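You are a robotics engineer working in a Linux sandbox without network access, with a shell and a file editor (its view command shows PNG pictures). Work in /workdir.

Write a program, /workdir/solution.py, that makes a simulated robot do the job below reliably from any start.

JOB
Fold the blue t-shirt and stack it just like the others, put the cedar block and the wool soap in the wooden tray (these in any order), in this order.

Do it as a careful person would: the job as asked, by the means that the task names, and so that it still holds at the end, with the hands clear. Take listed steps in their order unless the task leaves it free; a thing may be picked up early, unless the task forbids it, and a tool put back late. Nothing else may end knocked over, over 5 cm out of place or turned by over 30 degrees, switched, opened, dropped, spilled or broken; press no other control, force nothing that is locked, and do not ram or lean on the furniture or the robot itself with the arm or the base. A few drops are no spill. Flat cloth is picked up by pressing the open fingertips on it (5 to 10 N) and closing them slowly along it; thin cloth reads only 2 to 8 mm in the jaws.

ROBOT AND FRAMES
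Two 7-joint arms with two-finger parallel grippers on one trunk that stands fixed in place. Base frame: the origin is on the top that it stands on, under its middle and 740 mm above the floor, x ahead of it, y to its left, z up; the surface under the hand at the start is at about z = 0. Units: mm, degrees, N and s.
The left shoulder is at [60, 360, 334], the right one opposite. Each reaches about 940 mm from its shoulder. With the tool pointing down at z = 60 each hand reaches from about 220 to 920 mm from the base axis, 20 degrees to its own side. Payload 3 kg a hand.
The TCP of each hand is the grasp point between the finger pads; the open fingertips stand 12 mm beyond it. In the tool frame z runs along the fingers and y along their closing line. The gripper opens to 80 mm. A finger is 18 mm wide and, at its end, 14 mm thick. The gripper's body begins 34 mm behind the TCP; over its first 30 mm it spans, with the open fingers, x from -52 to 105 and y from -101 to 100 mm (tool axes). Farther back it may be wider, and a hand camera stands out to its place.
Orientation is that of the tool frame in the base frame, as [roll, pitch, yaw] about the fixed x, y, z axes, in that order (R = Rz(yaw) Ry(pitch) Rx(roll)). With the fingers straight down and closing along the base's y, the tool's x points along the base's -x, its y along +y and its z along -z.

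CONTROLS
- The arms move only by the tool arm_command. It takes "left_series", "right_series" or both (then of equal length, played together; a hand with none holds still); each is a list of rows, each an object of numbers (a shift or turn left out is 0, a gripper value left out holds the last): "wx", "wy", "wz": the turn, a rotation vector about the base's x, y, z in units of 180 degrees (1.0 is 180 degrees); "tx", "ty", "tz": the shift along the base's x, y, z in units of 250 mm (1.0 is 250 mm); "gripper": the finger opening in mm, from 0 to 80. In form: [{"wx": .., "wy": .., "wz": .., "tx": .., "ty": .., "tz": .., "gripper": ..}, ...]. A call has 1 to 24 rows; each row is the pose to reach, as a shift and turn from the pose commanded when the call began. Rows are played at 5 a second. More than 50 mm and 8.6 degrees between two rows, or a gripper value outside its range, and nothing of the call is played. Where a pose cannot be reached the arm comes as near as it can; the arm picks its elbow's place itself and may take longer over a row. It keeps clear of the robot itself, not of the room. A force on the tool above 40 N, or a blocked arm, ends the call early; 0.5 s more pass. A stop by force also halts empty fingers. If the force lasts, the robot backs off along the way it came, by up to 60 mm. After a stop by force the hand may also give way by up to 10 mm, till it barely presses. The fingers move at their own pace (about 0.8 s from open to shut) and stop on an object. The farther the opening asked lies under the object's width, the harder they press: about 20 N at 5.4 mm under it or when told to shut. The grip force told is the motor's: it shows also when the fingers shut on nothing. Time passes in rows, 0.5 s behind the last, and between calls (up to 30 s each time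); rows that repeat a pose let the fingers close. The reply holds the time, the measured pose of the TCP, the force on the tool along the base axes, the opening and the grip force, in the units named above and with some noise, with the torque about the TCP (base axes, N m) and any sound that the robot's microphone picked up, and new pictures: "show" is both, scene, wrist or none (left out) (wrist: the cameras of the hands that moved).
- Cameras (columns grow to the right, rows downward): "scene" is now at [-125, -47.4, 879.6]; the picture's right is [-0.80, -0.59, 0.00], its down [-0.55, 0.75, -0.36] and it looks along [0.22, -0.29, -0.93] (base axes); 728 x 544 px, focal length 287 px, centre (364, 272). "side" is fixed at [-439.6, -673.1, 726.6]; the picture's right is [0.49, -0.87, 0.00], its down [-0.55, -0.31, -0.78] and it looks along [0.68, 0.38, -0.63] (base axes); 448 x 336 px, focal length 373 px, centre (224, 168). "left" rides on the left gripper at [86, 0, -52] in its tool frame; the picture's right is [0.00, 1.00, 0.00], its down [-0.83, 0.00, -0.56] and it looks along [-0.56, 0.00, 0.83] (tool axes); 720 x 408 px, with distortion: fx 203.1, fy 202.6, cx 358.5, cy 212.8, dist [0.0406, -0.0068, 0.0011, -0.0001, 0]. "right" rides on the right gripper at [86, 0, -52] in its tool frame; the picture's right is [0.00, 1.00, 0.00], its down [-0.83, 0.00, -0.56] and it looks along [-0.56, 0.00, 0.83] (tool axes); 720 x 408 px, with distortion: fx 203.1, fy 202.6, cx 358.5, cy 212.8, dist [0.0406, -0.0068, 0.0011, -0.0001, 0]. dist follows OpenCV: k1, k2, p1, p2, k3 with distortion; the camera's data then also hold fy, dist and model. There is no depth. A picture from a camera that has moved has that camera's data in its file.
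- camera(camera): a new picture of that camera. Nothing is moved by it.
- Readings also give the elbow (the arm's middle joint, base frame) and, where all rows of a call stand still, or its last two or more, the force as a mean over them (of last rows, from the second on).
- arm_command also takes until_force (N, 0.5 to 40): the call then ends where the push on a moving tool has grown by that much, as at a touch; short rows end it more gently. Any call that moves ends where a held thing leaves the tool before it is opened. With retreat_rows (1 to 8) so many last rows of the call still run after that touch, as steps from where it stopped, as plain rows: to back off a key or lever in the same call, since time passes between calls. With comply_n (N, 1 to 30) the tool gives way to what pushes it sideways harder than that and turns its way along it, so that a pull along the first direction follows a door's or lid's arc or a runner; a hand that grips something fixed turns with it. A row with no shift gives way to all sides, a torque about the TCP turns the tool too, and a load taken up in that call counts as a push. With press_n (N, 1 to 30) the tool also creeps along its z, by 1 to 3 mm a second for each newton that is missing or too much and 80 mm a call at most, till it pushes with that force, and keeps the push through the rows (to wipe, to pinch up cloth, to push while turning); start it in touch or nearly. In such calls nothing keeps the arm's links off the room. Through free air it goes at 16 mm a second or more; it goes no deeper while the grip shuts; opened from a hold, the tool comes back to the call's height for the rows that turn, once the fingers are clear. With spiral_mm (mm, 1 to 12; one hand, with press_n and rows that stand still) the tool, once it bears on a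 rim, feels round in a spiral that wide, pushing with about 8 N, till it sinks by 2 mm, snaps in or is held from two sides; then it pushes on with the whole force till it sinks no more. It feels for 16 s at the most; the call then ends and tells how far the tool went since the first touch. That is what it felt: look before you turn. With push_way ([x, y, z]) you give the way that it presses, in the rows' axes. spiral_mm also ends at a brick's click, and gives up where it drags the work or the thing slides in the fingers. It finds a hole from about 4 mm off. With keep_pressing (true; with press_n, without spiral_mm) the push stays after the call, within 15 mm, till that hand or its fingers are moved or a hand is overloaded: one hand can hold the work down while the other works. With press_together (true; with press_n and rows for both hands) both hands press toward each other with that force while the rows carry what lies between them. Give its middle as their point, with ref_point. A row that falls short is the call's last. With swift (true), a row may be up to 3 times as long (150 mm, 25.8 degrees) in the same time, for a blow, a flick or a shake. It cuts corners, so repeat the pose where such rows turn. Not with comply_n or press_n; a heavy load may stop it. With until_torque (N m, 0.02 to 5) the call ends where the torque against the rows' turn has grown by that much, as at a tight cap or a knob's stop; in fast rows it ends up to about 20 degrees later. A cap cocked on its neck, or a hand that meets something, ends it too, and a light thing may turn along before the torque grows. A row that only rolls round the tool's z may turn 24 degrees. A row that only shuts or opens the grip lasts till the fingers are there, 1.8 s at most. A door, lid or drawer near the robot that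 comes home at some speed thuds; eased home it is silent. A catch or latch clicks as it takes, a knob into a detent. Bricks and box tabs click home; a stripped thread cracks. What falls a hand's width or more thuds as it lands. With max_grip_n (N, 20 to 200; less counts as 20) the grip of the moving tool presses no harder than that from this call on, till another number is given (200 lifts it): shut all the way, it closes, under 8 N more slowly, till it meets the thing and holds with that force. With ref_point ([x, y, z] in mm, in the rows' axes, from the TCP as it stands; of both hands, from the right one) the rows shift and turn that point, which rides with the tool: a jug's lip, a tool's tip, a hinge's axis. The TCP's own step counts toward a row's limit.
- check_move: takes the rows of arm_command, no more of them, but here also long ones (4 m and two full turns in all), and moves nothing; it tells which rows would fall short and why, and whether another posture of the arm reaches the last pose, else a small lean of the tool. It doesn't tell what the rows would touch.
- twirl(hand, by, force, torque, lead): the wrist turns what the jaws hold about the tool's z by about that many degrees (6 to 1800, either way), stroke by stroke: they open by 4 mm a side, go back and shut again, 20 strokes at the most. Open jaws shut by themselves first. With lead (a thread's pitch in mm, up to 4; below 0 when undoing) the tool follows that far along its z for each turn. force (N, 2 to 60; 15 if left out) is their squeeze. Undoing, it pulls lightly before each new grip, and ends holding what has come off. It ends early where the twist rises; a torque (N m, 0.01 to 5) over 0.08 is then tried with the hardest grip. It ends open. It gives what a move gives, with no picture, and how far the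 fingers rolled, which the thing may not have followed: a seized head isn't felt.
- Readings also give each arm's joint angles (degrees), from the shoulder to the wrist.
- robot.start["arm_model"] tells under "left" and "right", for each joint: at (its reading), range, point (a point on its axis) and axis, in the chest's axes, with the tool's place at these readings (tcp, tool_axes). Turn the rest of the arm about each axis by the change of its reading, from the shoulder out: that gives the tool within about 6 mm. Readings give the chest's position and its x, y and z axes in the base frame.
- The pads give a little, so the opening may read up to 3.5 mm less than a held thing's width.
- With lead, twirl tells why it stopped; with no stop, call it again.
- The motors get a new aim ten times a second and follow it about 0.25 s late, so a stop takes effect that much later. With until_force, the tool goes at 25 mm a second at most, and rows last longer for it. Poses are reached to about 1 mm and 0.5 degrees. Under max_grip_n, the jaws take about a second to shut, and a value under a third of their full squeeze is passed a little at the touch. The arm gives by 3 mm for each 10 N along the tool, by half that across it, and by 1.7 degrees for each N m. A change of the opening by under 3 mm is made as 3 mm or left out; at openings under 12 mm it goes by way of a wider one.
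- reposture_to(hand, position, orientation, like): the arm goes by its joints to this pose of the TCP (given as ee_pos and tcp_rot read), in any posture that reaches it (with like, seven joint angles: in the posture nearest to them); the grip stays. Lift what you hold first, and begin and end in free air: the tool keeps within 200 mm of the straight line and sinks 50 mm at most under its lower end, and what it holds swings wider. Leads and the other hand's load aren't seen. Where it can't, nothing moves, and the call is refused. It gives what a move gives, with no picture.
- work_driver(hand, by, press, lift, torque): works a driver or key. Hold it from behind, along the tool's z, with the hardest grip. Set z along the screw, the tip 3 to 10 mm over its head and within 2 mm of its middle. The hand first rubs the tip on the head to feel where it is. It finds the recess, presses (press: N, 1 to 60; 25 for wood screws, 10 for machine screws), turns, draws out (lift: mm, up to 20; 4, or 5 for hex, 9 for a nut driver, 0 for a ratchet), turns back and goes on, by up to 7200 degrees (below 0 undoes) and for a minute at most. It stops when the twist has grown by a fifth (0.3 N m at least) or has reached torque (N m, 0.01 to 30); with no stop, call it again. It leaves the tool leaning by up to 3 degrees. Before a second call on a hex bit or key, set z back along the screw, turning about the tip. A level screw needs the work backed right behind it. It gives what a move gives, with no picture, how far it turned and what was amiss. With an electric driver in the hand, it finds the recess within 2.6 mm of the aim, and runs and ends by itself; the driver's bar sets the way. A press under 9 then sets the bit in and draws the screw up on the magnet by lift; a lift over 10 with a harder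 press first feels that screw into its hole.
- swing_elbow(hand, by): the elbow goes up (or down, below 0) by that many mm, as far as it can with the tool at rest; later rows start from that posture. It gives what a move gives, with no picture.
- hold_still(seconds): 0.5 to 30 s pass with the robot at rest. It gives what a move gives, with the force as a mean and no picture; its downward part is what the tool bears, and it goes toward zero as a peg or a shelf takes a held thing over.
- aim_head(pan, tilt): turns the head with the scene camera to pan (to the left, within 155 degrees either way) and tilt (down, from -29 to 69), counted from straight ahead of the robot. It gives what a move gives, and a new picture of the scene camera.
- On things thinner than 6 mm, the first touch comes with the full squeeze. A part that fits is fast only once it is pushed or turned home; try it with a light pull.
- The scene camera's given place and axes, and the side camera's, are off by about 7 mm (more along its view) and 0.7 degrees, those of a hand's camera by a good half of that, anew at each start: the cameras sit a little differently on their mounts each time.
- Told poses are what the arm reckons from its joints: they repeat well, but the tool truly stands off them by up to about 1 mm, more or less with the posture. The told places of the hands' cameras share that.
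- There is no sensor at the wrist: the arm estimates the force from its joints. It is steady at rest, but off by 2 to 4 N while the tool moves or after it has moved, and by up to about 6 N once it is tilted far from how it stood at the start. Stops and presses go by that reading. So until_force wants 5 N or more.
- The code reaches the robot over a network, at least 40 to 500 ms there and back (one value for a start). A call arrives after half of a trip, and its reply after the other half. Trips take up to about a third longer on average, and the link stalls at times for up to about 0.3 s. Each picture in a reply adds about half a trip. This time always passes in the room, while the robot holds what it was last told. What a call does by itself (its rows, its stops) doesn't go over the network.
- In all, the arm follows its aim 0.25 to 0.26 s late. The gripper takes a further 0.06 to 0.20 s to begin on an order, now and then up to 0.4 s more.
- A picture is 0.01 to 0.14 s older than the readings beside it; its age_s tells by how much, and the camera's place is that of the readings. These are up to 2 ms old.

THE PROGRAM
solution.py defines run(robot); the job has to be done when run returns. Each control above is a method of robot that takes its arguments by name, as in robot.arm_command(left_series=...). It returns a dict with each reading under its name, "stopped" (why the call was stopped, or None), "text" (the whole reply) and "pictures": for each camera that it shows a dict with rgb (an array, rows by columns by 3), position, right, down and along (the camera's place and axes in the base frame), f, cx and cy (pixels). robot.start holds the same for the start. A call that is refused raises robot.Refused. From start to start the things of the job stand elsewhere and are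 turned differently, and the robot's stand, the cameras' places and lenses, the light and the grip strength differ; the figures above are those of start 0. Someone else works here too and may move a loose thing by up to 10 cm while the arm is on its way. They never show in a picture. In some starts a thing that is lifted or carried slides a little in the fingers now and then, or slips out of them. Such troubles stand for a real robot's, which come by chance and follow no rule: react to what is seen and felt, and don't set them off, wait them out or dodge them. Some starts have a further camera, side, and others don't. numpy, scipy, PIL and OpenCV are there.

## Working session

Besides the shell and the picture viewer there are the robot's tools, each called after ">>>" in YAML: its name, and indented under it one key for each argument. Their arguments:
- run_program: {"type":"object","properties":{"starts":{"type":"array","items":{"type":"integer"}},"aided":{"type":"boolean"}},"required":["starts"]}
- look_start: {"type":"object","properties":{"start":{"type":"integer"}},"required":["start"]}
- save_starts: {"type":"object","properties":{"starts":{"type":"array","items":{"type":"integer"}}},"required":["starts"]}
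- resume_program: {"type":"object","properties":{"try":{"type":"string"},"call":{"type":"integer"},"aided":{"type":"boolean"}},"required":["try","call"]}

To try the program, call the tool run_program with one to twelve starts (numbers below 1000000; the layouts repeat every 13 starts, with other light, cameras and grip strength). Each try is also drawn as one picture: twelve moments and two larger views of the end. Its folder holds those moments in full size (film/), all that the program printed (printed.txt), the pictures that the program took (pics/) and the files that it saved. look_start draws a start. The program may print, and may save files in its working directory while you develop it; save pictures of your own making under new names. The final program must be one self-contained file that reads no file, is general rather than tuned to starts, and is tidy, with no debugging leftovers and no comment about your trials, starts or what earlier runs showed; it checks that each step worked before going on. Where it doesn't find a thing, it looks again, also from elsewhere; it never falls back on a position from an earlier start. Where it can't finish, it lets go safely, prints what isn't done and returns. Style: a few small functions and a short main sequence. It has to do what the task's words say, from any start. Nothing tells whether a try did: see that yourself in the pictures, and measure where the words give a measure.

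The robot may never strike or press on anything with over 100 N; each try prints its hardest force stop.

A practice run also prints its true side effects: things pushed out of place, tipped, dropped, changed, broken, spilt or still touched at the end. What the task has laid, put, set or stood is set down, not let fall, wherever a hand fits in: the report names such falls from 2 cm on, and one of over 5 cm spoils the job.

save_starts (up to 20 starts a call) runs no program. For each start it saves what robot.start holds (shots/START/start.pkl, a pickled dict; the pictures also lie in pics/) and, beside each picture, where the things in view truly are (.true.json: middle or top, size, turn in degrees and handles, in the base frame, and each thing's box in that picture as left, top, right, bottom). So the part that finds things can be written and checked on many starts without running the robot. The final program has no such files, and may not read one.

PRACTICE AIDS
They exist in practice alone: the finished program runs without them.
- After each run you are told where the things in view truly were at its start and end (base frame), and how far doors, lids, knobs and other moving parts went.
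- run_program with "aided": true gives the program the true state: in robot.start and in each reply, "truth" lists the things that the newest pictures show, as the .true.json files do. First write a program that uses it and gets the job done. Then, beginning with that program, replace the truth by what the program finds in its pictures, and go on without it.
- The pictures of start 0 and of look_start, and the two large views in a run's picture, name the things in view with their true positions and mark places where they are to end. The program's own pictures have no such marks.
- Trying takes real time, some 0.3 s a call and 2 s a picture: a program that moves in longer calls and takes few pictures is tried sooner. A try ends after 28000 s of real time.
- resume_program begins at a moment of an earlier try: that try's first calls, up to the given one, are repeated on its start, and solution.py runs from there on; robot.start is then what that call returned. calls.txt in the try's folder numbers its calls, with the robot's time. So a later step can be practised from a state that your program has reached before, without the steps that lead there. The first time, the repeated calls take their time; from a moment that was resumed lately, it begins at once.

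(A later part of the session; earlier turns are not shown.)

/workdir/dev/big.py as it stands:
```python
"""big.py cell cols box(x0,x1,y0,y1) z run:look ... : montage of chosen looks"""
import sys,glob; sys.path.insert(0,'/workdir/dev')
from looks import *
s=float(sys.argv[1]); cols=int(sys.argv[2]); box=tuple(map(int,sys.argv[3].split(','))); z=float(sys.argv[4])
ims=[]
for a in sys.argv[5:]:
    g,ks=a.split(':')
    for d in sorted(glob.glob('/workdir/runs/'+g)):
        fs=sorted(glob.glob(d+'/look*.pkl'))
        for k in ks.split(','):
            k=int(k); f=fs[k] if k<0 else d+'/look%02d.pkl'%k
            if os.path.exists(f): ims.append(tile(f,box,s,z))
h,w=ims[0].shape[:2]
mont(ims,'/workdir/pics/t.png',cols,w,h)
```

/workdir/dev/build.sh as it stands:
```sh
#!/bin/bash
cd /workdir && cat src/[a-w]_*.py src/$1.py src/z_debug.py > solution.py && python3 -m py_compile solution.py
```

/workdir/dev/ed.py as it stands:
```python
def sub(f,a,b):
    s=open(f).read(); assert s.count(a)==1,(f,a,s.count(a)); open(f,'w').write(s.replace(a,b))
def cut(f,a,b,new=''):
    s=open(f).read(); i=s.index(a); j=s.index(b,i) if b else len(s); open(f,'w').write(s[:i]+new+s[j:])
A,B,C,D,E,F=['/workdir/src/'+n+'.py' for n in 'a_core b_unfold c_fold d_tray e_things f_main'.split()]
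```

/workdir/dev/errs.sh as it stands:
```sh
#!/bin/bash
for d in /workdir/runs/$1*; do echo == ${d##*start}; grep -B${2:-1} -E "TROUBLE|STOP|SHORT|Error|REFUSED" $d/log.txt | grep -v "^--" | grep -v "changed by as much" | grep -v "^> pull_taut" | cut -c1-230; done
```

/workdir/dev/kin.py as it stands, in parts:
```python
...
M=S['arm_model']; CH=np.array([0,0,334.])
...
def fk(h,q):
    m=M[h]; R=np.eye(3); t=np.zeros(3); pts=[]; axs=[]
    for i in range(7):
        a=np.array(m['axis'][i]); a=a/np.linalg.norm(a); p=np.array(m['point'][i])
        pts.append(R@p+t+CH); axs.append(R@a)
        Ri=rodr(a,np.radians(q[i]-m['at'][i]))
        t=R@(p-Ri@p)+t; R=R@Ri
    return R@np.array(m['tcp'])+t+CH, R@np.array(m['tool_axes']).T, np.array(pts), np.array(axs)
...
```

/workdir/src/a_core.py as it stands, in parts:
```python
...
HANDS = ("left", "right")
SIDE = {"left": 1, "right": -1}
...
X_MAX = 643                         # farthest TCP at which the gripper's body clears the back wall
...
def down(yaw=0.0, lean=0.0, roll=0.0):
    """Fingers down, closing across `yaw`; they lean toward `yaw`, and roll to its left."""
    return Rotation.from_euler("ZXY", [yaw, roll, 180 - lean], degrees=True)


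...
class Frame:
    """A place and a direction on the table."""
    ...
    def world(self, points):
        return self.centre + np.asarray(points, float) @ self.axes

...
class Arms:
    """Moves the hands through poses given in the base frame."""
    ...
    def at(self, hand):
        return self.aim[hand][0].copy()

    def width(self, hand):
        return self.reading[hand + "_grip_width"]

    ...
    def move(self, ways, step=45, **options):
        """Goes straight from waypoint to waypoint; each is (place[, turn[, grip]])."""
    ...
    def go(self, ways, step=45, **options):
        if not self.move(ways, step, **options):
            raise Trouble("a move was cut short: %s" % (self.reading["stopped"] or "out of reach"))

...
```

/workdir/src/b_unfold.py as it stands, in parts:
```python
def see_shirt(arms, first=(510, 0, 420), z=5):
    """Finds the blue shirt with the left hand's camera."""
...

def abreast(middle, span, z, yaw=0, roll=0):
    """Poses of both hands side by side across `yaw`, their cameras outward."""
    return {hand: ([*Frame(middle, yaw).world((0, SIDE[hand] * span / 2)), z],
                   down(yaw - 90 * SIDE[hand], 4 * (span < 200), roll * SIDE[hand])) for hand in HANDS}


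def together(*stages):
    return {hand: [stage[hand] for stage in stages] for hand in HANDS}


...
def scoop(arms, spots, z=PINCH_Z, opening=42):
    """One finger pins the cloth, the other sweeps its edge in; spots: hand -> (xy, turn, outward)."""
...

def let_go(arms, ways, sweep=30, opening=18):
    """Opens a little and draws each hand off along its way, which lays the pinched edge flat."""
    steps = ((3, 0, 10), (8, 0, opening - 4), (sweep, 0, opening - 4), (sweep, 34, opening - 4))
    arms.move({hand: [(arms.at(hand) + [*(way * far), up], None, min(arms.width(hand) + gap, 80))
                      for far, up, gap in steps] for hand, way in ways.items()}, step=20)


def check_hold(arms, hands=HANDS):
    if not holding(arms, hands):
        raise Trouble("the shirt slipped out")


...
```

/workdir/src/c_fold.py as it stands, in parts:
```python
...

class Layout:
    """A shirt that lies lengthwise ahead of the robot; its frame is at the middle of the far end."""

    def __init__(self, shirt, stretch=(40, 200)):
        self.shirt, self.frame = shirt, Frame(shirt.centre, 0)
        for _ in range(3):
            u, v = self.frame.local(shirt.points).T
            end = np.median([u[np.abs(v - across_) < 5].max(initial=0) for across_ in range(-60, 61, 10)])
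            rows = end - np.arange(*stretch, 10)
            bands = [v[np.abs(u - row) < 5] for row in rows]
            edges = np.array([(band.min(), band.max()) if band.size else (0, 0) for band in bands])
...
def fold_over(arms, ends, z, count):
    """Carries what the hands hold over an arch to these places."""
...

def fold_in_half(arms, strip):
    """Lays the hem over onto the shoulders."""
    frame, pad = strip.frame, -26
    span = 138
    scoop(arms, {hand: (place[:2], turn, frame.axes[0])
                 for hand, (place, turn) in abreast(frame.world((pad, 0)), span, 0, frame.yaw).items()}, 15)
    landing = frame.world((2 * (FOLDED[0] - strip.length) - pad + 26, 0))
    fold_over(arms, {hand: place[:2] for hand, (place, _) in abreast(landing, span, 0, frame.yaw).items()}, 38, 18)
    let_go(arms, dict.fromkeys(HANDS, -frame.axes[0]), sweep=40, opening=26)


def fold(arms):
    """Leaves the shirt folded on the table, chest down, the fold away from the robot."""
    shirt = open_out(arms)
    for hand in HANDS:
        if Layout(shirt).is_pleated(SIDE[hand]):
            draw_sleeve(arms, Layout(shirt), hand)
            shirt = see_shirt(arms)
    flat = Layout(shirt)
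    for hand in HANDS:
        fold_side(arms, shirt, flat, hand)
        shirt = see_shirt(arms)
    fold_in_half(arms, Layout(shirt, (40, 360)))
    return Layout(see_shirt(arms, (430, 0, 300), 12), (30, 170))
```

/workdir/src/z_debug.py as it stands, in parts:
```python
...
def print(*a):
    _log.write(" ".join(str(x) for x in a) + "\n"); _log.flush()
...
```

>>> run_program:
  starts: [58,59,60,61,62,63]

```text
start 58: the program ran to its end; ended at 270 s after 101 calls; force stops 0; side effects: dyed tee is still touched; picture: runs/020_start58/film.png
truly, at the start (base frame, mm): blue tie-dyed t-shirt middle [172.0, -134.0, 32.0], its own corners (two of the hem, then the upper outer ends) [[251.0, -129.0, 1.0], [179.0, -139.0, 1.0], [123.0, -36.0, 1.0], [227.0, -211.0, 1.0]], the middle of its top edge [88.0, -112.0, 5.0], 21% lying open; cedar block middle [302.0, -465.0, 10.0], turned -86.0 degrees; wool soap middle [366.0, -440.0, 10.0], turned -105.0 degrees; folded teal t-shirt middle [113.0, -612.0, 37.0], turned -89.0 degrees
truly, at the end (base frame, mm): blue tie-dyed t-shirt middle [421.0, -9.0, 6.0], its own corners (two of the hem, then the upper outer ends) [[643.0, 37.0, 11.0], [630.0, -114.0, 2.0], [309.0, -200.0, 3.0], [323.0, -29.0, 21.0]], the middle of its top edge [220.0, 24.0, 2.0], 71% lying open; cedar block middle [302.0, -465.0, 10.0], turned -86.0 degrees; market tray top [117.0, -648.0, 6.0], turned -90.0 degrees; wool soap middle [366.0, -440.0, 10.0], turned -105.0 degrees

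start 59: the program ran to its end; ended at 491 s after 212 calls; force stops 0; side effects: none; picture: runs/020_start59/film.png
truly, at the start (base frame, mm): blue tie-dyed t-shirt middle [172.0, -134.0, 32.0], its own corners (two of the hem, then the upper outer ends) [[251.0, -129.0, 1.0], [179.0, -139.0, 1.0], [123.0, -36.0, 1.0], [227.0, -211.0, 1.0]], the middle of its top edge [88.0, -112.0, 5.0], 21% lying open; cedar block middle [311.0, -452.0, 10.0], turned -83.0 degrees; market tray top [119.0, -647.0, 6.0], turned -88.0 degrees; wool soap middle [376.0, -474.0, 10.0], turned -95.0 degrees
truly, at the end (base frame, mm): blue tie-dyed t-shirt middle [106.0, -595.0, 60.0], its own corners (two of the hem, then the upper outer ends) [[194.0, -510.0, 51.0], [177.0, -681.0, 54.0], [137.0, -593.0, 55.0], [152.0, -603.0, 66.0]], the middle of its top edge [234.0, -587.0, 46.0], 32% lying open; cedar block middle [92.0, -731.0, 16.0], turned -177.0 degrees; market tray top [121.0, -637.0, 6.0], turned -87.0 degrees; wool soap middle [589.0, -700.0, 10.0], turned -92.0 degrees; folded teal t-shirt middle [116.0, -602.0, 37.0], turned -87.0 degrees; folded purple t-shirt middle [125.0, -598.0, 16.0], turned -88.0 degrees; wooden tray middle [121.0, -637.0, 11.0], turned -87.0 degrees

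start 60: the program ran to its end; ended at 556 s after 212 calls; force stops 0; side effects: none; picture: runs/020_start60/film.png
truly, at the start (base frame, mm): blue tie-dyed t-shirt middle [172.0, -134.0, 32.0], its own corners (two of the hem, then the upper outer ends) [[251.0, -129.0, 1.0], [179.0, -139.0, 1.0], [123.0, -36.0, 1.0], [227.0, -211.0, 1.0]], the middle of its top edge [88.0, -112.0, 5.0], 21% lying open; cedar block middle [303.0, -458.0, 10.0], turned -89.0 degrees; market tray top [123.0, -624.0, 6.0], turned -94.0 degrees; wool soap middle [360.0, -444.0, 10.0], turned -95.0 degrees; folded teal t-shirt middle [122.0, -588.0, 37.0], turned -93.0 degrees; folded purple t-shirt middle [129.0, -590.0, 16.0], turned -94.0 degrees
truly, at the end (base frame, mm): blue tie-dyed t-shirt middle [105.0, -586.0, 59.0], its own corners (two of the hem, then the upper outer ends) [[178.0, -517.0, 53.0], [165.0, -701.0, 17.0], [146.0, -562.0, 53.0], [151.0, -612.0, 60.0]], the middle of its top edge [243.0, -586.0, 47.0], 34% lying open; cedar block middle [89.0, -715.0, 16.0], turned 177.0 degrees; market tray top [126.0, -626.0, 6.0], turned -93.0 degrees; wool soap middle [591.0, -700.0, 10.0], turned -90.0 degrees; folded teal t-shirt middle [125.0, -590.0, 37.0], turned -92.0 degrees; folded purple t-shirt middle [132.0, -591.0, 16.0], turned -94.0 degrees; wooden tray middle [126.0, -626.0, 11.0], turned -93.0 degrees

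start 61: the program ran to its end; ended at 432 s after 165 calls; force stops 0; side effects: market tray was pushed out of place; dyed tee is still touched; picture: runs/020_start61/film.png
truly, at the start (base frame, mm): blue tie-dyed t-shirt middle [172.0, -134.0, 32.0], its own corners (two of the hem, then the upper outer ends) [[251.0, -129.0, 1.0], [179.0, -139.0, 1.0], [123.0, -36.0, 1.0], [227.0, -211.0, 1.0]], the middle of its top edge [88.0, -112.0, 5.0], 21% lying open; cedar block middle [289.0, -445.0, 10.0], turned -101.0 degrees; market tray top [107.0, -632.0, 6.0], turned -90.0 degrees; wool soap middle [377.0, -483.0, 10.0], turned -63.0 degrees; folded teal t-shirt middle [103.0, -596.0, 37.0], turned -90.0 degrees; folded purple t-shirt middle [111.0, -595.0, 16.0], turned -91.0 degrees
truly, at the end (base frame, mm): blue tie-dyed t-shirt middle [494.0, -238.0, 64.0], its own corners (two of the hem, then the upper outer ends) [[570.0, -169.0, 51.0], [548.0, -310.0, 49.0], [537.0, -217.0, 50.0], [534.0, -279.0, 65.0]], the middle of its top edge [623.0, -244.0, 39.0], 29% lying open; cedar block middle [589.0, -600.0, 10.0], turned -90.0 degrees; market tray top [504.0, -274.0, 6.0], turned -89.0 degrees; wool soap middle [588.0, -699.0, 10.0], turned -92.0 degrees; folded teal t-shirt middle [500.0, -239.0, 37.0], turned -89.0 degrees; wooden tray middle [504.0, -274.0, 11.0], turned -89.0 degrees; folded purple t-shirt middle [508.0, -237.0, 16.0], turned -90.0 degrees

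start 62: the program ran to its end; ended at 451 s after 175 calls; force stops 0; side effects: market tray was pushed out of place; dyed tee is still touched; picture: runs/020_start62/film.png
truly, at the start (base frame, mm): blue tie-dyed t-shirt middle [172.0, -134.0, 32.0], its own corners (two of the hem, then the upper outer ends) [[251.0, -129.0, 1.0], [179.0, -139.0, 1.0], [123.0, -36.0, 1.0], [227.0, -211.0, 1.0]], the middle of its top edge [88.0, -112.0, 5.0], 21% lying open; cedar block middle [288.0, -447.0, 10.0], turned -100.0 degrees; market tray top [103.0, -644.0, 6.0], turned -90.0 degrees; wool soap middle [366.0, -478.0, 10.0], turned -71.0 degrees
truly, at the end (base frame, mm): blue tie-dyed t-shirt middle [500.0, -258.0, 69.0], its own corners (two of the hem, then the upper outer ends) [[559.0, -197.0, 52.0], [528.0, -325.0, 53.0], [529.0, -237.0, 55.0], [550.0, -283.0, 59.0]], the middle of its top edge [620.0, -252.0, 16.0], 26% lying open; cedar block middle [586.0, -600.0, 10.0], turned -90.0 degrees; market tray top [504.0, -290.0, 6.0], turned -88.0 degrees; wool soap middle [590.0, -700.0, 10.0], turned -89.0 degrees; folded teal t-shirt middle [499.0, -255.0, 37.0], turned -88.0 degrees; wooden tray middle [504.0, -290.0, 11.0], turned -88.0 degrees; folded purple t-shirt middle [508.0, -252.0, 16.0], turned -89.0 degrees

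start 63: the program ran to its end; ended at 283 s after 125 calls; force stops 0; side effects: dyed tee is still touched; picture: runs/020_start63/film.png
truly, at the start (base frame, mm): blue tie-dyed t-shirt middle [172.0, -134.0, 32.0], its own corners (two of the hem, then the upper outer ends) [[251.0, -129.0, 1.0], [179.0, -139.0, 1.0], [123.0, -36.0, 1.0], [227.0, -211.0, 1.0]], the middle of its top edge [88.0, -112.0, 5.0], 21% lying open; cedar block middle [296.0, -445.0, 10.0], turned -100.0 degrees; market tray top [120.0, -632.0, 6.0], turned -88.0 degrees; wool soap middle [378.0, -445.0, 10.0], turned -94.0 degrees
truly, at the end (base frame, mm): blue tie-dyed t-shirt middle [404.0, -52.0, 9.0], its own corners (two of the hem, then the upper outer ends) [[611.0, -7.0, 28.0], [572.0, -77.0, 23.0], [371.0, -82.0, 15.0], [321.0, -95.0, 13.0]], the middle of its top edge [204.0, -47.0, 4.0], 49% lying open; cedar block middle [296.0, -445.0, 10.0], turned -100.0 degrees; market tray top [120.0, -632.0, 6.0], turned -88.0 degrees; wool soap middle [378.0, -445.0, 10.0], turned -94.0 degrees
```

```bash
cd /workdir && dev/errs.sh 020 3 | cut -c1-200; grep -h "^\[" runs/020*/log.txt; for d in runs/020*; do echo $d; grep layout $d/log.txt | tail -2 | cut -c1-170; done
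```

```text
== 58
    #99 266   l [616, -131, 49] w42.2 f[0, -1, 1] r [334, -210, 49] w41.8 f[-1, 0, 0]
    #100 268   l [617, -131, 16] w42.2 f[-2, -1, 4] r [334, -210, 15] w41.5 f[-1, -2, 4]
    #101 270   l [617, -111, 16] w0.0 f[-1, -1, 4] r [334, -190, 15] w2.0 f[0, -2, 3]
< TROUBLE scoop the fingers missed the cloth's edge
< TROUBLE fold_side the fingers missed the cloth's edge
< TROUBLE fold the fingers missed the cloth's edge
== 59
    #140 323   r [375, -474, 19] w55.4 f[-2, 0, 1]
< pick -7
> carry  ((590,-700)) R 0 30 
    #141 326  STOP(stopped in row 12 (right hand): the held thing left the tool; the commanded pose is now the measured one) r [525, -634, 49] w1.4 f[-2, 1, 0]
    SHORT want [[590, -700, 50]] [[-31, 29, 1, 123, -7, 34, -22]]
    #173 399   l [402, 88, 308] w6.8 f[1, 0, -1] r [382, -51, 308] w6.5 f[-1, -1, -1]
    #174 404   l [597, -156, 303] w6.8 f[0, 1, 0] r [605, -296, 303] w6.5 f[0, 0, -1]
    #175 410   l [402, -166, 78] w6.8 f[1, 0, 2] r [411, -306, 79] w6.5 f[-1, 0, 2]
    #176 410  STOP(stopped in row 1 (left hand): the arm was blocked (arm near the other arm); the commanded pose is now the meas) l [402, -166, 78] w17.0 f[1, 0, 1] r [410, -306, 79] w16.7 f[0, -1, 0
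    SHORT want [[373, -168, 112], [381, -308, 112]] [[39, 35, 18, 113, -24, 30, -13], [1, 4, 11, 165, 21, 6, -101]]
LOOK 28 #212 []
> things_in pic (330,-680) 
< things_in {}
< TROUBLE pick the wool soap is not in sight
== 60
< pick -8.64
> carry  ((590,-700)) R 0 30 
    #152 388   r [590, -700, 50] w55.4 f[0, 0, -1]
LOOK 27 #212 []
> things_in pic (330,-680) 
< things_in {}
< TROUBLE pick the wool soap is not in sight
== 61
    #46 122   l [354, 125, 15] w46.0 f[-2, 2, 5] r [590, -202, 16] w45.6 f[-3, 0, 6]
    #47 128   l [354, 125, 15] w3.4 f[-2, 1, 3] r [590, -202, 16] w6.1 f[0, 0, 5]
    #48 131   l [400, 193, 380] w3.4 f[-1, 1, 0] r [400, -194, 380] w4.9 f[1, 1, -1]
    #163 422   l [394, 79, 308] w6.8 f[-2, 1, 0] r [390, -62, 308] w7.6 f[-1, 2, -2]
    #164 426   l [601, -162, 303] w6.8 f[-2, 0, 0] r [603, -303, 303] w7.6 f[-1, 1, -2]
    #165 432   l [415, -165, 92] w6.8 f[-1, 1, 2] r [414, -306, 89] w7.6 f[0, 1, -1]
    SHORT want [[406, -166, 78], [408, -306, 78]] [[38, 34, 18, 112, -23, 31, -17], [13, 2, -1, 165, 25, 7, -103]]
< TROUBLE stack a move was cut short: out of reach
== 62
    #100 257   l [358, -34, 24] w1.9 f[-1, -1, -1] r [601, 62, 25] w2.5 f[0, -1, 1]
    #101 259   l [359, -64, 58] w23.9 f[0, 0, -1] r [602, 33, 58] w24.5 f[1, -2, 0]
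    #102 262   l [360, -64, 124] w23.9 f[0, -1, -2] r [603, 32, 130] w24.5 f[1, -1, 1]
    SHORT want [[602, 32, 160], [359, -63, 160]] [[17, 37, 22, 99, -18, 47, 43], [105, 24, -48, 132, 31, 36, 36]]
    #173 439   l [398, 62, 308] w7.1 f[-1, -1, -2] r [404, -78, 307] w7.4 f[1, -2, 0]
    #174 443   l [600, -184, 303] w7.1 f[-1, -1, -2] r [605, -323, 303] w7.4 f[1, -2, -1]
    #175 451   l [436, -189, 121] w7.1 f[-1, 0, -2] r [438, -328, 118] w7.4 f[1, -2, 1]
    SHORT want [[405, -190, 78], [410, -330, 78]] [[38, 35, 19, 106, -25, 36, -15], [84, -30, -95, 159, -64, 27, -45]]
< TROUBLE stack a move was cut short: out of reach
== 63
    #100 229   l [339, -83, 24] w2.5 f[1, 0, 0] r [580, 3, 24] w2.5 f[-2, 1, 2]
    #101 231   l [338, -113, 58] w24.4 f[1, 0, -2] r [579, -27, 57] w24.4 f[-1, 0, -1]
    #102 232   l [339, -113, 147] w24.4 f[1, 0, 0] r [580, -27, 160] w24.4 f[-2, 0, 1]
    SHORT want [[580, -27, 160], [339, -113, 160]] [[10, 27, 24, 112, -16, 45, 43], [25, 20, 34, 127, -18, 38, 72]]
    #123 279   l [618, 17, 50] w41.7 f[2, 0, 0] r [616, -121, 50] w41.7 f[-1, 2, 1]
    #124 281   l [618, 17, 17] w41.7 f[0, 0, 5] r [616, -120, 17] w41.7 f[-2, 0, 7]
    #125 283   l [598, 18, 17] w4.2 f[4, 0, 5] r [595, -120, 14] w0.0 f[-2, 0, 1]
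< TROUBLE scoop the fingers missed the cloth's edge
< TROUBLE fold_in_half the fingers missed the cloth's edge
< TROUBLE fold the fingers missed the cloth's edge
[-113.   -52.9] [102.8 128.8] [[-118.8  -71.9]
[-115.6  -53.5] [101.3 129.4] [[-126.6  -78.3]
runs/020_start58
  layout Frame<centre=[638, 19] yaw=0.484 axes=[[1, 0], [0, 1]]> len 424 widths [308, 308, 310, 310, 312, 314] print 0.0 sleeves [-320, 240] [-326, -234]
  layout Frame<centre=[638, 19] yaw=0.484 axes=[[1, 0], [0, 1]]> len 424 widths [308, 308, 310, 310, 312, 314] print 0.0 sleeves [-320, 240] [-326, -234]
runs/020_start59
  layout Frame<centre=[654, -18] yaw=-7.58 axes=[[1, 0], [0, 1]]> len 434 widths [192, 193, 193, 192, 190, 186, 185, 184, 182, 183, 182] print 0.0 sleeves [-406, 92] [-40
  layout Frame<centre=[452, 9] yaw=-8.61 axes=[[1, 0], [0, 1]]> len 215 widths [192, 196, 194, 192, 188] print 5336.0 sleeves [-186, 92] [-188, -92]
runs/020_start60
  layout Frame<centre=[650, 0] yaw=-1.54 axes=[[1, 0], [0, 1]]> len 423 widths [180, 182, 180, 182, 180, 178, 178, 178, 180, 184, 184] print 0.0 sleeves [-391, 88] [-394,
  layout Frame<centre=[450, 9] yaw=2.47 axes=[[1, 0], [0, 1]]> len 218 widths [185, 191, 193, 195, 200] print 4552.0 sleeves [-174, 98] [-187, -101]
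runs/020_start61
  layout Frame<centre=[649, -6] yaw=-2.34 axes=[[1, 0], [0, 1]]> len 427 widths [170, 176, 179, 178, 178, 174, 176, 174, 174, 176, 178] print 0.0 sleeves [-384, 87] [-403
  layout Frame<centre=[452, 6] yaw=-1.79 axes=[[1, 0], [0, 1]]> len 223 widths [184, 182, 180, 178, 178] print 4676.0 sleeves [-181, 91] [-201, -84]
runs/020_start62
  layout Frame<centre=[650, 5] yaw=2.34 axes=[[1, 0], [0, 1]]> len 421 widths [186, 185, 183, 180, 176, 171, 170, 171, 171, 174, 172] print 0.0 sleeves [-393, 85] [-402, 
  layout Frame<centre=[461, -6] yaw=1.8 axes=[[1, 0], [0, 1]]> len 227 widths [178, 180, 180, 180, 186] print 3976.0 sleeves [-178, 91] [-204, -86]
runs/020_start63
  layout Frame<centre=[602, -61] yaw=-0.252 axes=[[1, 0], [0, 1]]> len 400 widths [306, 308, 310, 312, 316, 316] print 0.0 sleeves [-283, 247] [-263, -201]
  layout Frame<centre=[620, -52] yaw=-0.919 axes=[[1, 0], [0, 1]]> len 421 widths [166, 172, 170, 176, 180, 178, 178, 176, 178, 184, 182] print 0.0 sleeves [-397, 85] [-3
```

```bash
cd /workdir && python3 - <<'EOF'
import sys; sys.path.insert(0,'dev')
import kin, numpy as np
for ql,qr in ([[39, 35, 18, 113, -24, 30, -13], [1, 4, 11, 165, 21, 6, -101]],[[38, 34, 18, 112, -23, 31, -17], [13, 2, -1, 165, 25, 7, -103]],[[38, 35, 19, 106, -25, 36, -15], [84, -30, -95, 159, -64, 27, -45]],[[17, 37, 22, 99, -18, 47, 43], [105, 24, -48, 132, 31, 36, 36]][::-1],[[25, 20, 34, 127, -18, 38, 72],[10, 27, 24, 112, -16, 45, 43]]):
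    for h,q in (('left',ql),('right',qr)):
        P,R,pts,ax=kin.fk(h,q); print(h,np.round(P),'elbow',np.round(pts[3]),'w',np.round(pts[4]),np.round(pts[5]),np.round(pts[6]))
print(kin.M['right']['range'])
EOF
python3 dev/big.py 0.8 4 170,500,-160,160 12 '020*59:11' '020*60:11' '020*61:11' '020*62:11'; for s in 59 60 61 62; do grep -n "LOOK" runs/020_start$s/log.txt | sed -n '9,14p' | cut -c1-130; done
```

```text
left [ 400. -166.   78.] elbow [235. 186. 548.] w [360. -69. 277.] [360. -69. 277.] [ 393. -160.  177.]
right [ 417. -305.   83.] elbow [ 163. -342.  644.] w [ 313. -306.  283.] [ 313. -306.  283.] [ 408. -312.  182.]
left [ 417. -165.   93.] elbow [235. 191. 552.] w [372. -68. 290.] [372. -68. 290.] [ 408. -159.  192.]
right [ 421. -310.   93.] elbow [ 151. -340.  647.] w [ 315. -306.  291.] [ 315. -306.  291.] [ 411. -318.  193.]
left [ 436. -186.  117.] elbow [237. 188. 548.] w [385. -90. 314.] [385. -90. 314.] [ 424. -180.  216.]
right [ 434. -327.  116.] elbow [ 125. -532.  604.] w [ 353. -407.  310.] [ 353. -407.  310.] [ 423. -334.  215.]
left [356. -66. 121.] elbow [ 73. 171. 600.] w [284. -18. 329.] [284. -18. 329.] [357. -66. 221.]
right [599.  38. 132.] elbow [ 291. -257.  540.] w [538. -28. 339.] [538. -28. 339.] [599.  37. 232.]
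left [ 339. -111.  144.] elbow [197. 245. 608.] w [313. -29. 351.] [313. -29. 351.] [ 340. -112.  244.]
right [577. -29. 152.] elbow [ 262. -290.  581.] w [514. -86. 361.] [514. -86. 361.] [578. -27. 252.]
[[-164.0, 164.0], [-99.0, 99.0], [-164.0, 164.0], [6.0, 174.0], [-164.0, 164.0], [-33.0, 179.0], [-209.0, 119.0]]
132:LOOK 9 #95 []
147:LOOK 10 #108 []
163:LOOK 11 #121 []
169:LOOK 12 #124 []
173:LOOK 13 #126 []
188:LOOK 14 #135 []
130:LOOK 9 #93 []
146:LOOK 10 #106 []
161:LOOK 11 #119 []
177:LOOK 12 #132 []
183:LOOK 13 #135 []
187:LOOK 14 #137 []
132:LOOK 9 #95 []
147:LOOK 10 #108 []
163:LOOK 11 #121 []
169:LOOK 12 #124 []
173:LOOK 13 #126 []
188:LOOK 14 #135 []
130:LOOK 9 #93 []
147:LOOK 10 #106 []
162:LOOK 11 #119 []
178:LOOK 12 #132 []
184:LOOK 13 #135 []
188:LOOK 14 #137 []
```

View /workdir/runs/020_start60/film.png

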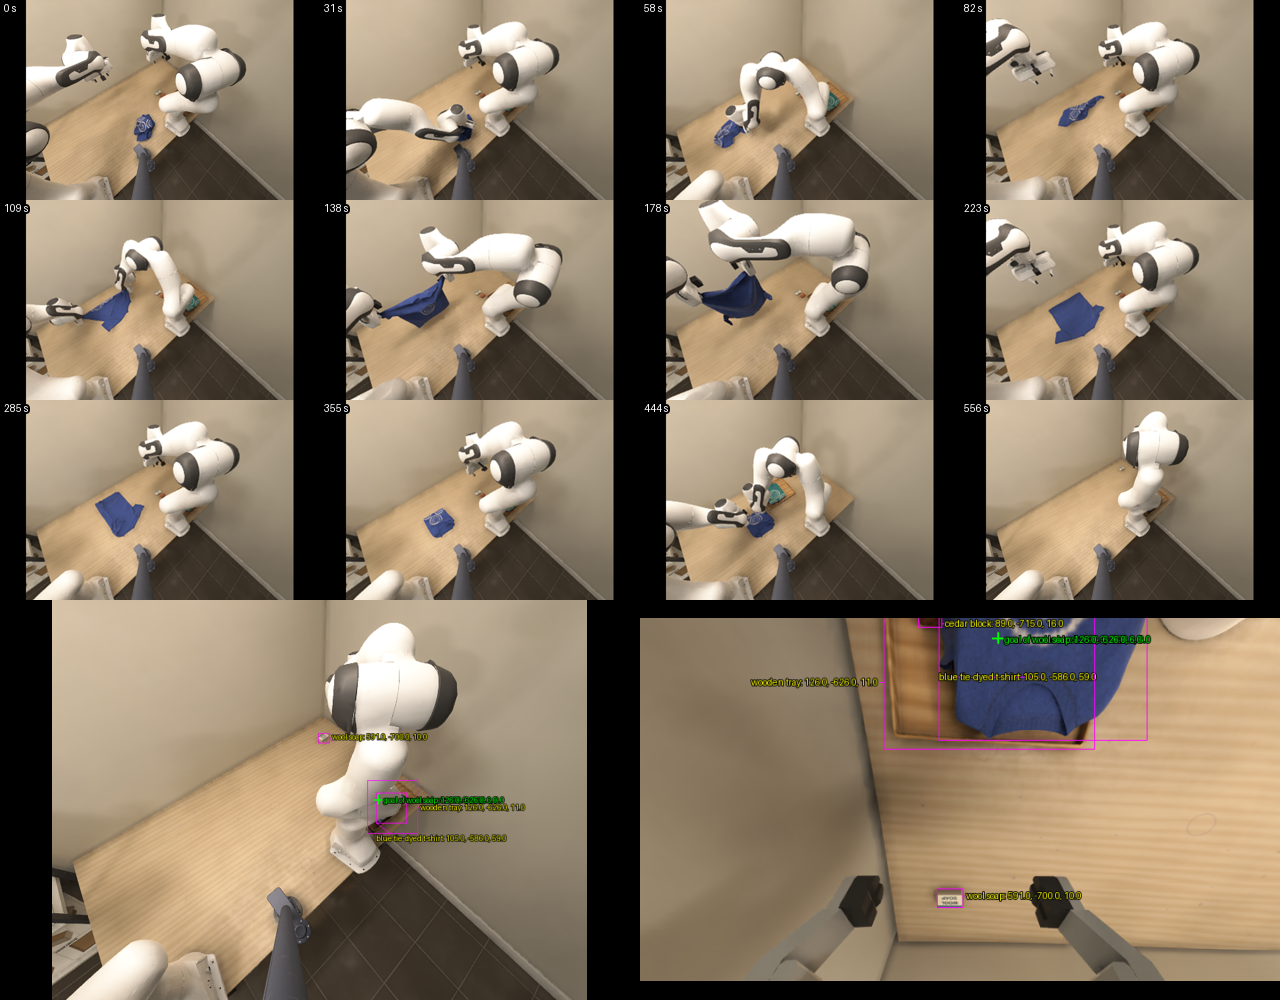

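```bash
cd /workdir && grep -n "LOOK\|> things_in\|< things_in\|> extent\|> see_tray" runs/020_start60/log.txt | tail -42 | cut -c1-110 | grep -A1 LOOK | grep -v "^--" | paste - - | cut -c1-120 | tail -14;  python3 dev/big.py 0.8 4 170,500,-160,160 12 '020*59:11' '020*60:12' '020*61:11' '020*62:12'; cp pics/t.png pics/a.png; python3 dev/big.py 0.8 4 340,670,-430,-110 62 '020*59:20,21' '020*60:19,20'; python3 - <<'EOF'
from PIL import Image
a=Image.open('/workdir/pics/a.png');b=Image.open('/workdir/pics/t.png')
c=Image.new('RGB',(a.width,a.height+b.height));c.paste(a,(0,0));c.paste(b,(0,a.height));c.save('/workdir/pics/t.png')
EOF
```

```text
187:LOOK 14 #137 []	188:> things_in pic [304, -460] 
202:LOOK 15 #146 []	203:> things_in pic (380,-470) 
206:LOOK 16 #148 []	207:> things_in pic [363, -445] 
221:LOOK 17 #157 []	231:> see_tray  (513,-285) 
233:LOOK 18 #166 []	235:> extent pic Frame<centre=[515, -286] yaw=-4 axes=[[1, 0], [0, 1]]> 40 is_cloth 
254:LOOK 19 #181 []	256:> extent pic Frame<centre=[514, -285] yaw=-3 axes=[[1, 0], [0, 1]]> 60 is_blue 
270:LOOK 20 #190 []	274:LOOK 21 #192 []
275:> things_in pic (590,-600) 	278:LOOK 22 #194 []
279:> things_in pic [586, -602] 	294:LOOK 23 #204 []
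295:> things_in pic (590,-700) 	298:LOOK 24 #206 []
299:> things_in pic (400,-480) 	302:LOOK 25 #208 []
303:> things_in pic (550,-650) 	306:LOOK 26 #210 []
307:> things_in pic (400,-300) 	310:LOOK 27 #212 []
311:> things_in pic (330,-680) 	
```

View /workdir/pics/t.png

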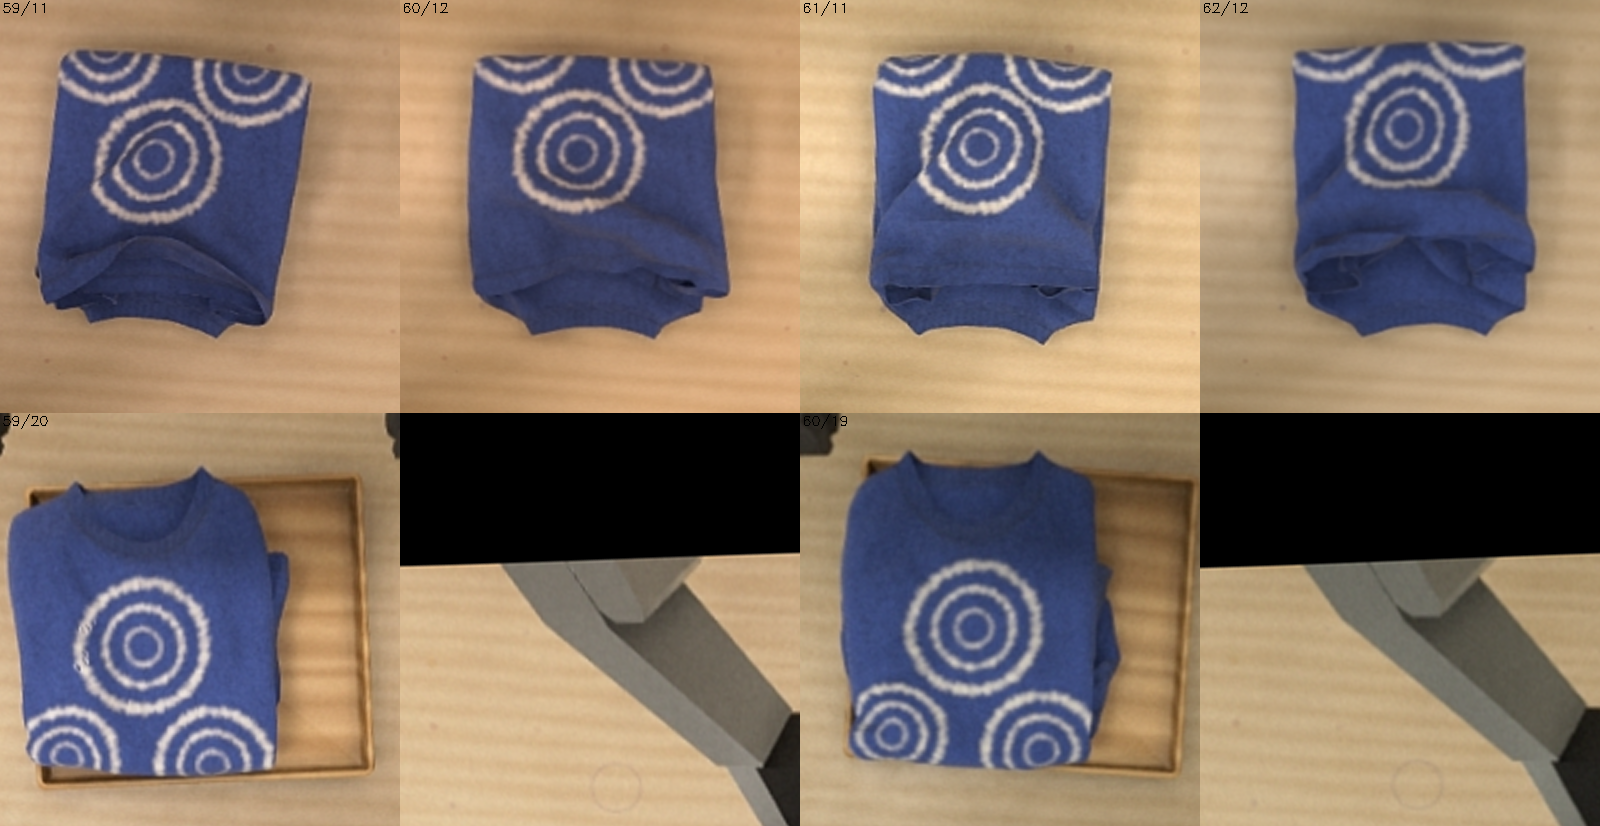

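```bash
cd /workdir && python3 - <<'EOF'
exec(open('dev/ed.py').read())
cut(B,"def abreast(","def together(",'''def abreast(middle, span, z, yaw=0, roll=0):
    """Poses of both hands side by side across `yaw`, their cameras outward."""
    return {hand: ([*Frame(middle, yaw).world((0, SIDE[hand] * span / 2)), z],
                   down(yaw - 90 * SIDE[hand], 6 * (span < 200), roll * SIDE[hand])) for hand in HANDS}


''')
cut(B,"def let_go(","def check_hold(",'''def let_go(arms, ways, sweep=30, opening=18):
    """Opens a little and draws each hand off along its way, which lays the pinched edge flat."""
    steps = ((3, 0, 10), (8, 0, opening - 4), (sweep, 0, opening - 4), (sweep, 34, opening - 4))
    arms.move({hand: [(np.minimum(arms.at(hand) + [*(way * far), up], [X_MAX, np.inf, np.inf]), None,
                       min(arms.width(hand) + gap, 80)) for far, up, gap in steps]
               for hand, way in ways.items()}, step=20)


''')
cut(C,"def fold_in_half(","def fold(arms)",'''def take_end(arms, frame, u, outward, z):
    """Takes one end of a folded band with both hands; the inner fingers stand at u."""
    scoop(arms, {hand: (place[:2], turn, frame.axes[0] * outward) for hand, (place, turn)
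                 in abreast(frame.world((u, 0)), END_SPAN, 0, frame.yaw).items()}, z, END_HOLD + 2)


def fold_in_half(arms, strip):
    """Lays the shoulders over onto the hem."""
    frame = strip.frame
    take_end(arms, frame, END_HOLD - strip.length, -1, 15)
    landing = abreast(frame.world((OVER - END_HOLD, 0)), END_SPAN, 0, frame.yaw)
    fold_over(arms, {hand: place[:2] for hand, (place, _) in landing.items()}, 36, 18)
    let_go(arms, dict.fromkeys(HANDS, frame.axes[0]), opening=26)


''')
sub(C,"\n\nclass Layout:","END_SPAN, END_HOLD = 138, 44        # how far apart the hands take its end, and how far in\nOVER = 10\n\n\nclass Layout:")
EOF
cat > src/x_half.py <<'EOF'

TRACED = "scoop fold_in_half take_end"
def tip_u(packet):
    return packet.outline[:, 0].max()
def run(robot):
    arms = Arms(robot)
    fold_in_half(arms, Layout(see_shirt(arms), (40, 360)))
    for k in range(2):
        packet = Layout(see_shirt(arms, (530, 0, 300), 18), (45, 180))
        frame = packet.frame
        end = tip_u(packet)
        take_end(arms, frame, end - END_HOLD - 4, 1, 16)
        near = frame.world((-packet.length, 0))
        L = end + packet.length
        f = Frame(near, frame.yaw)
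        arms.go(together(*(abreast(f.world((u, 0)), END_SPAN, z, f.yaw) for u, z in ((L - 55, 70), (L - 100, 150), (40, 220), (0, 270)))), step=25)
        f = Frame((400, 0), 0)
        arms.go(together(*[abreast(f.world((0, 0)), END_SPAN, 270, 0)] * 8), step=25)
        print("hang", [(t["own_corners"], t["neck"], t["corners"]) for t in robot.aim_head(pan=0, tilt=55).get("truth", []) if "blue" in t["name"]])
        way = ((5, 205), (55, 180), (125, 115), (170, 60), (L - END_HOLD, 32))
        arms.go(together(*[abreast(f.world((u, 0)), END_SPAN, z, 0) for u, z in way]), step=15)
        let_go(arms, dict.fromkeys(HANDS, f.axes[0]), opening=26)
    Layout(see_shirt(arms, (530, 0, 300), 18), (45, 180))
EOF
dev/build.sh x_half; sed -n '108,110p' runs/020_start61/calls.txt | cut -c1-150; head -3 runs/020_start61/calls.txt | cut -c1-150
```

```text
108 281.3 s camera
109 284.6 s reposture_to
110 287.8 s arm_command
1 1.4 s reposture_to
2 4.1 s reposture_to
3 7.5 s arm_command
```

>>> resume_program:
  try: "020_start61"
  call: 109
  aided: true

```text
start 61: the program ran to its end; ended at 411 s after 48 calls; force stops 0; side effects: none; picture: runs/021_start61/film.png
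truly, at the start (base frame, mm): blue tie-dyed t-shirt middle [172.0, -134.0, 32.0], its own corners (two of the hem, then the upper outer ends) [[251.0, -129.0, 1.0], [179.0, -139.0, 1.0], [123.0, -36.0, 1.0], [227.0, -211.0, 1.0]], the middle of its top edge [88.0, -112.0, 5.0], 21% lying open; cedar block middle [289.0, -445.0, 10.0], turned -101.0 degrees; market tray top [107.0, -632.0, 6.0], turned -90.0 degrees; wool soap middle [377.0, -483.0, 10.0], turned -63.0 degrees; folded teal t-shirt middle [103.0, -596.0, 37.0], turned -90.0 degrees; folded purple t-shirt middle [111.0, -595.0, 16.0], turned -91.0 degrees
truly, at the end (base frame, mm): blue tie-dyed t-shirt middle [491.0, 8.0, 13.0], its own corners (two of the hem, then the upper outer ends) [[558.0, 23.0, 5.0], [554.0, -54.0, 3.0], [513.0, -25.0, 11.0], [476.0, 78.0, 12.0]], the middle of its top edge [619.0, -10.0, 2.0], 33% lying open; cedar block middle [289.0, -445.0, 10.0], turned -101.0 degrees; market tray top [107.0, -632.0, 6.0], turned -90.0 degrees; wool soap middle [377.0, -483.0, 10.0], turned -63.0 degrees; folded teal t-shirt middle [103.0, -596.0, 37.0], turned -90.0 degrees; folded purple t-shirt middle [111.0, -595.0, 16.0], turned -91.0 degrees
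```

```bash
cd /workdir; grep -v reposture runs/021*/log.txt | cut -c1-190 | grep -v "w80.0\|z145" ; python3 dev/big.py 0.8 4 370,700,-160,160 18 '021*:2,3,4'
```

```text
    #1 288   l [510, -1, 419] w80.2 f[-2, 1, 1]
LOOK 1 #2 [([[635, 17, 7], [623, -44, 7], [306, 42, 29], [336, -33, 14]], [227, 12, 2], 33.0)]
  layout Frame<centre=[649, -6] yaw=-2.36 axes=[[1, 0], [0, 1]]> len 427 widths [170, 176, 178, 178, 178, 174, 176, 174, 174, 176, 178] print 0.0 sleeves [-385, 87] [-405, -86]
> fold_in_half  Layout<shirt=Shirt<centre=[440, 2] print_area=0> frame=Frame<centre=[649, -6] yaw=-2.36 axes=[[1, 0], [0, 1]]> length=427> 
> take_end  Frame<centre=[649, -6] yaw=-2.36 axes=[[1, 0], [0, 1]]> -383 -1 15 
> scoop  {left:((269,78.4),R,[-1, 0]),right:((263,-59.5),R,[-1, 0])} 15 46 
    #4 295   l [244, 79, 144] w46.0 f[-2, 2, 0]
    #5 298   r [238, -59, 145] w46.0 f[0, -1, 0]
    #6 300   l [245, 79, 50] w46.0 f[-2, 0, 1] r [239, -58, 49] w46.0 f[-1, 2, 0]
    #7 302   l [245, 78, 18] w46.0 f[-2, 2, 8] r [239, -58, 17] w45.6 f[-2, 0, 4]
    #8 304   l [267, 78, 18] w3.4 f[-4, -1, 9] r [261, -59, 17] w7.2 f[-3, 0, 6]
    #9 309   l [618, 64, 36] w3.4 f[-1, 1, 2] r [612, -74, 36] w3.4 f[1, 1, 1]
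    #10 311   l [643, 63, 70] w25.5 f[-2, 1, 0] r [642, -76, 69] w25.5 f[0, 1, -1]
    #11 312   l [644, 62, 160] w25.5 f[-1, 1, 1] r [642, -76, 159] w25.5 f[0, 1, -2]
    #14 321   l [530, 0, 300] w79.8 f[-2, 1, 1]
LOOK 2 #15 [([[636, 21, 5], [622, -45, 3], [555, -50, 9], [537, -29, 21]], [652, -4, 10], 39.0)]
  layout Frame<centre=[648, -2] yaw=-1.93 axes=[[1, 0], [0, 1]]> len 201 widths [174, 182, 184, 184, 186] print 4492.0 sleeves [-179, 94] [-181, -91]
> take_end  Frame<centre=[648, -2] yaw=-1.93 axes=[[1, 0], [0, 1]]> -44.3 1 16 
> scoop  {left:((606,68.9),R,[1, 0]),right:((601,-69),R,[1, 0])} 16 46 
    #17 328   l [631, 68, 147] w46.0 f[-2, 0, 0]
    #18 332   r [626, -70, 146] w46.4 f[0, 1, -1]
    #19 334   l [631, 67, 52] w46.0 f[-2, 1, 1] r [626, -70, 52] w46.4 f[0, 0, 0]
    #20 336   l [632, 67, 21] w46.4 f[-3, 2, 10] r [627, -70, 22] w46.4 f[-3, -1, 12]
    #21 339   l [610, 68, 22] w8.4 f[3, 1, 9] r [607, -69, 23] w5.3 f[3, 1, 9]
    #22 342   l [450, 74, 271] w3.4 f[-1, 0, 0] r [446, -64, 270] w4.9 f[2, 1, -2]
    #23 345   l [401, 69, 270] w3.4 f[1, 1, 2] r [401, -69, 270] w4.9 f[1, 1, -1]
    #24 347 aim_head 
hang [([[564.0, 20.0, 6.0], [564.0, -54.0, 3.0], [447.0, -61.0, 167.0], [429.0, 20.0, 120.0]], [411.0, -7.0, 277.0], [[387.0, 90.0, 154.0], [390.0, -87.0, 231.0], [580.0, -82.0, 6.0], [580.0
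    #25 353   l [561, 68, 33] w3.4 f[0, 1, 4] r [560, -69, 33] w4.9 f[0, 0, 1]
    #26 355   l [591, 69, 67] w25.5 f[-2, 0, -1] r [591, -69, 67] w27.0 f[1, 1, -1]
    #27 356   l [590, 69, 160] w25.5 f[-1, 1, 0] r [591, -69, 161] w27.0 f[0, 1, -2]
    #30 364   l [530, 0, 300] w79.8 f[0, 0, 2]
LOOK 3 #31 [([[562, 20, 4], [560, -54, 3], [524, -18, 7], [470, 43, 18]], [612, -2, 2], 40.0)]
  layout Frame<centre=[604, 7] yaw=2.26 axes=[[1, 0], [0, 1]]> len 215 widths [184, 194, 204, 204, 200] print 5736.0 sleeves [-186, 101] [-190, -99]
> take_end  Frame<centre=[604, 7] yaw=2.26 axes=[[1, 0], [0, 1]]> -38.4 1 16 
> scoop  {left:((563,74.1),R,[1, 0]),right:((568,-63.8),R,[1, 0])} 16 46 
    #33 372   l [587, 76, 146] w46.0 f[-2, 0, 1]
    #34 375   r [592, -62, 145] w46.0 f[-1, 0, -1]
    #35 377   l [588, 74, 51] w46.0 f[-1, 1, 1] r [593, -63, 51] w46.0 f[0, 0, 0]
    #36 379   l [588, 75, 19] w46.0 f[-2, 2, 8] r [594, -62, 19] w46.4 f[-2, 0, 7]
    #37 381   l [566, 74, 20] w3.0 f[1, 0, 9] r [572, -63, 20] w6.8 f[3, 1, 7]
    #38 385   l [386, 68, 270] w3.0 f[-1, 1, 0] r [391, -71, 270] w6.1 f[0, 2, 0]
    #39 387   l [400, 69, 269] w3.0 f[-3, -1, 1] r [400, -69, 269] w6.1 f[-1, 1, -1]
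    #40 389 aim_head 
hang [([[558.0, 22.0, 6.0], [553.0, -54.0, 3.0], [448.0, -7.0, 166.0], [455.0, 77.0, 123.0]], [405.0, -16.0, 268.0], [[392.0, -95.0, 211.0], [565.0, -89.0, 10.0], [577.0, 90.0, 3.0], [394.0,
    #41 394   l [581, 69, 31] w3.0 f[-2, 0, 2] r [581, -68, 32] w6.1 f[-1, 0, 0]
    #42 396   l [611, 68, 65] w25.1 f[-1, 1, -1] r [611, -69, 65] w28.1 f[0, 2, -2]
    #43 398   l [610, 69, 160] w25.1 f[-1, 0, 0] r [611, -69, 160] w28.1 f[0, 1, -1]
    #46 407   l [530, -1, 299] w79.4 f[-1, 1, 0]
LOOK 4 #47 [([[558, 23, 5], [554, -54, 3], [513, -25, 11], [476, 78, 12]], [619, -10, 2], 46.0)]
  layout Frame<centre=[612, 5] yaw=-2.16 axes=[[1, 0], [0, 1]]> len 220 widths [190, 208, 216, 220, 214] print 6072.0 sleeves [-160, 109] [-212, -105]
```

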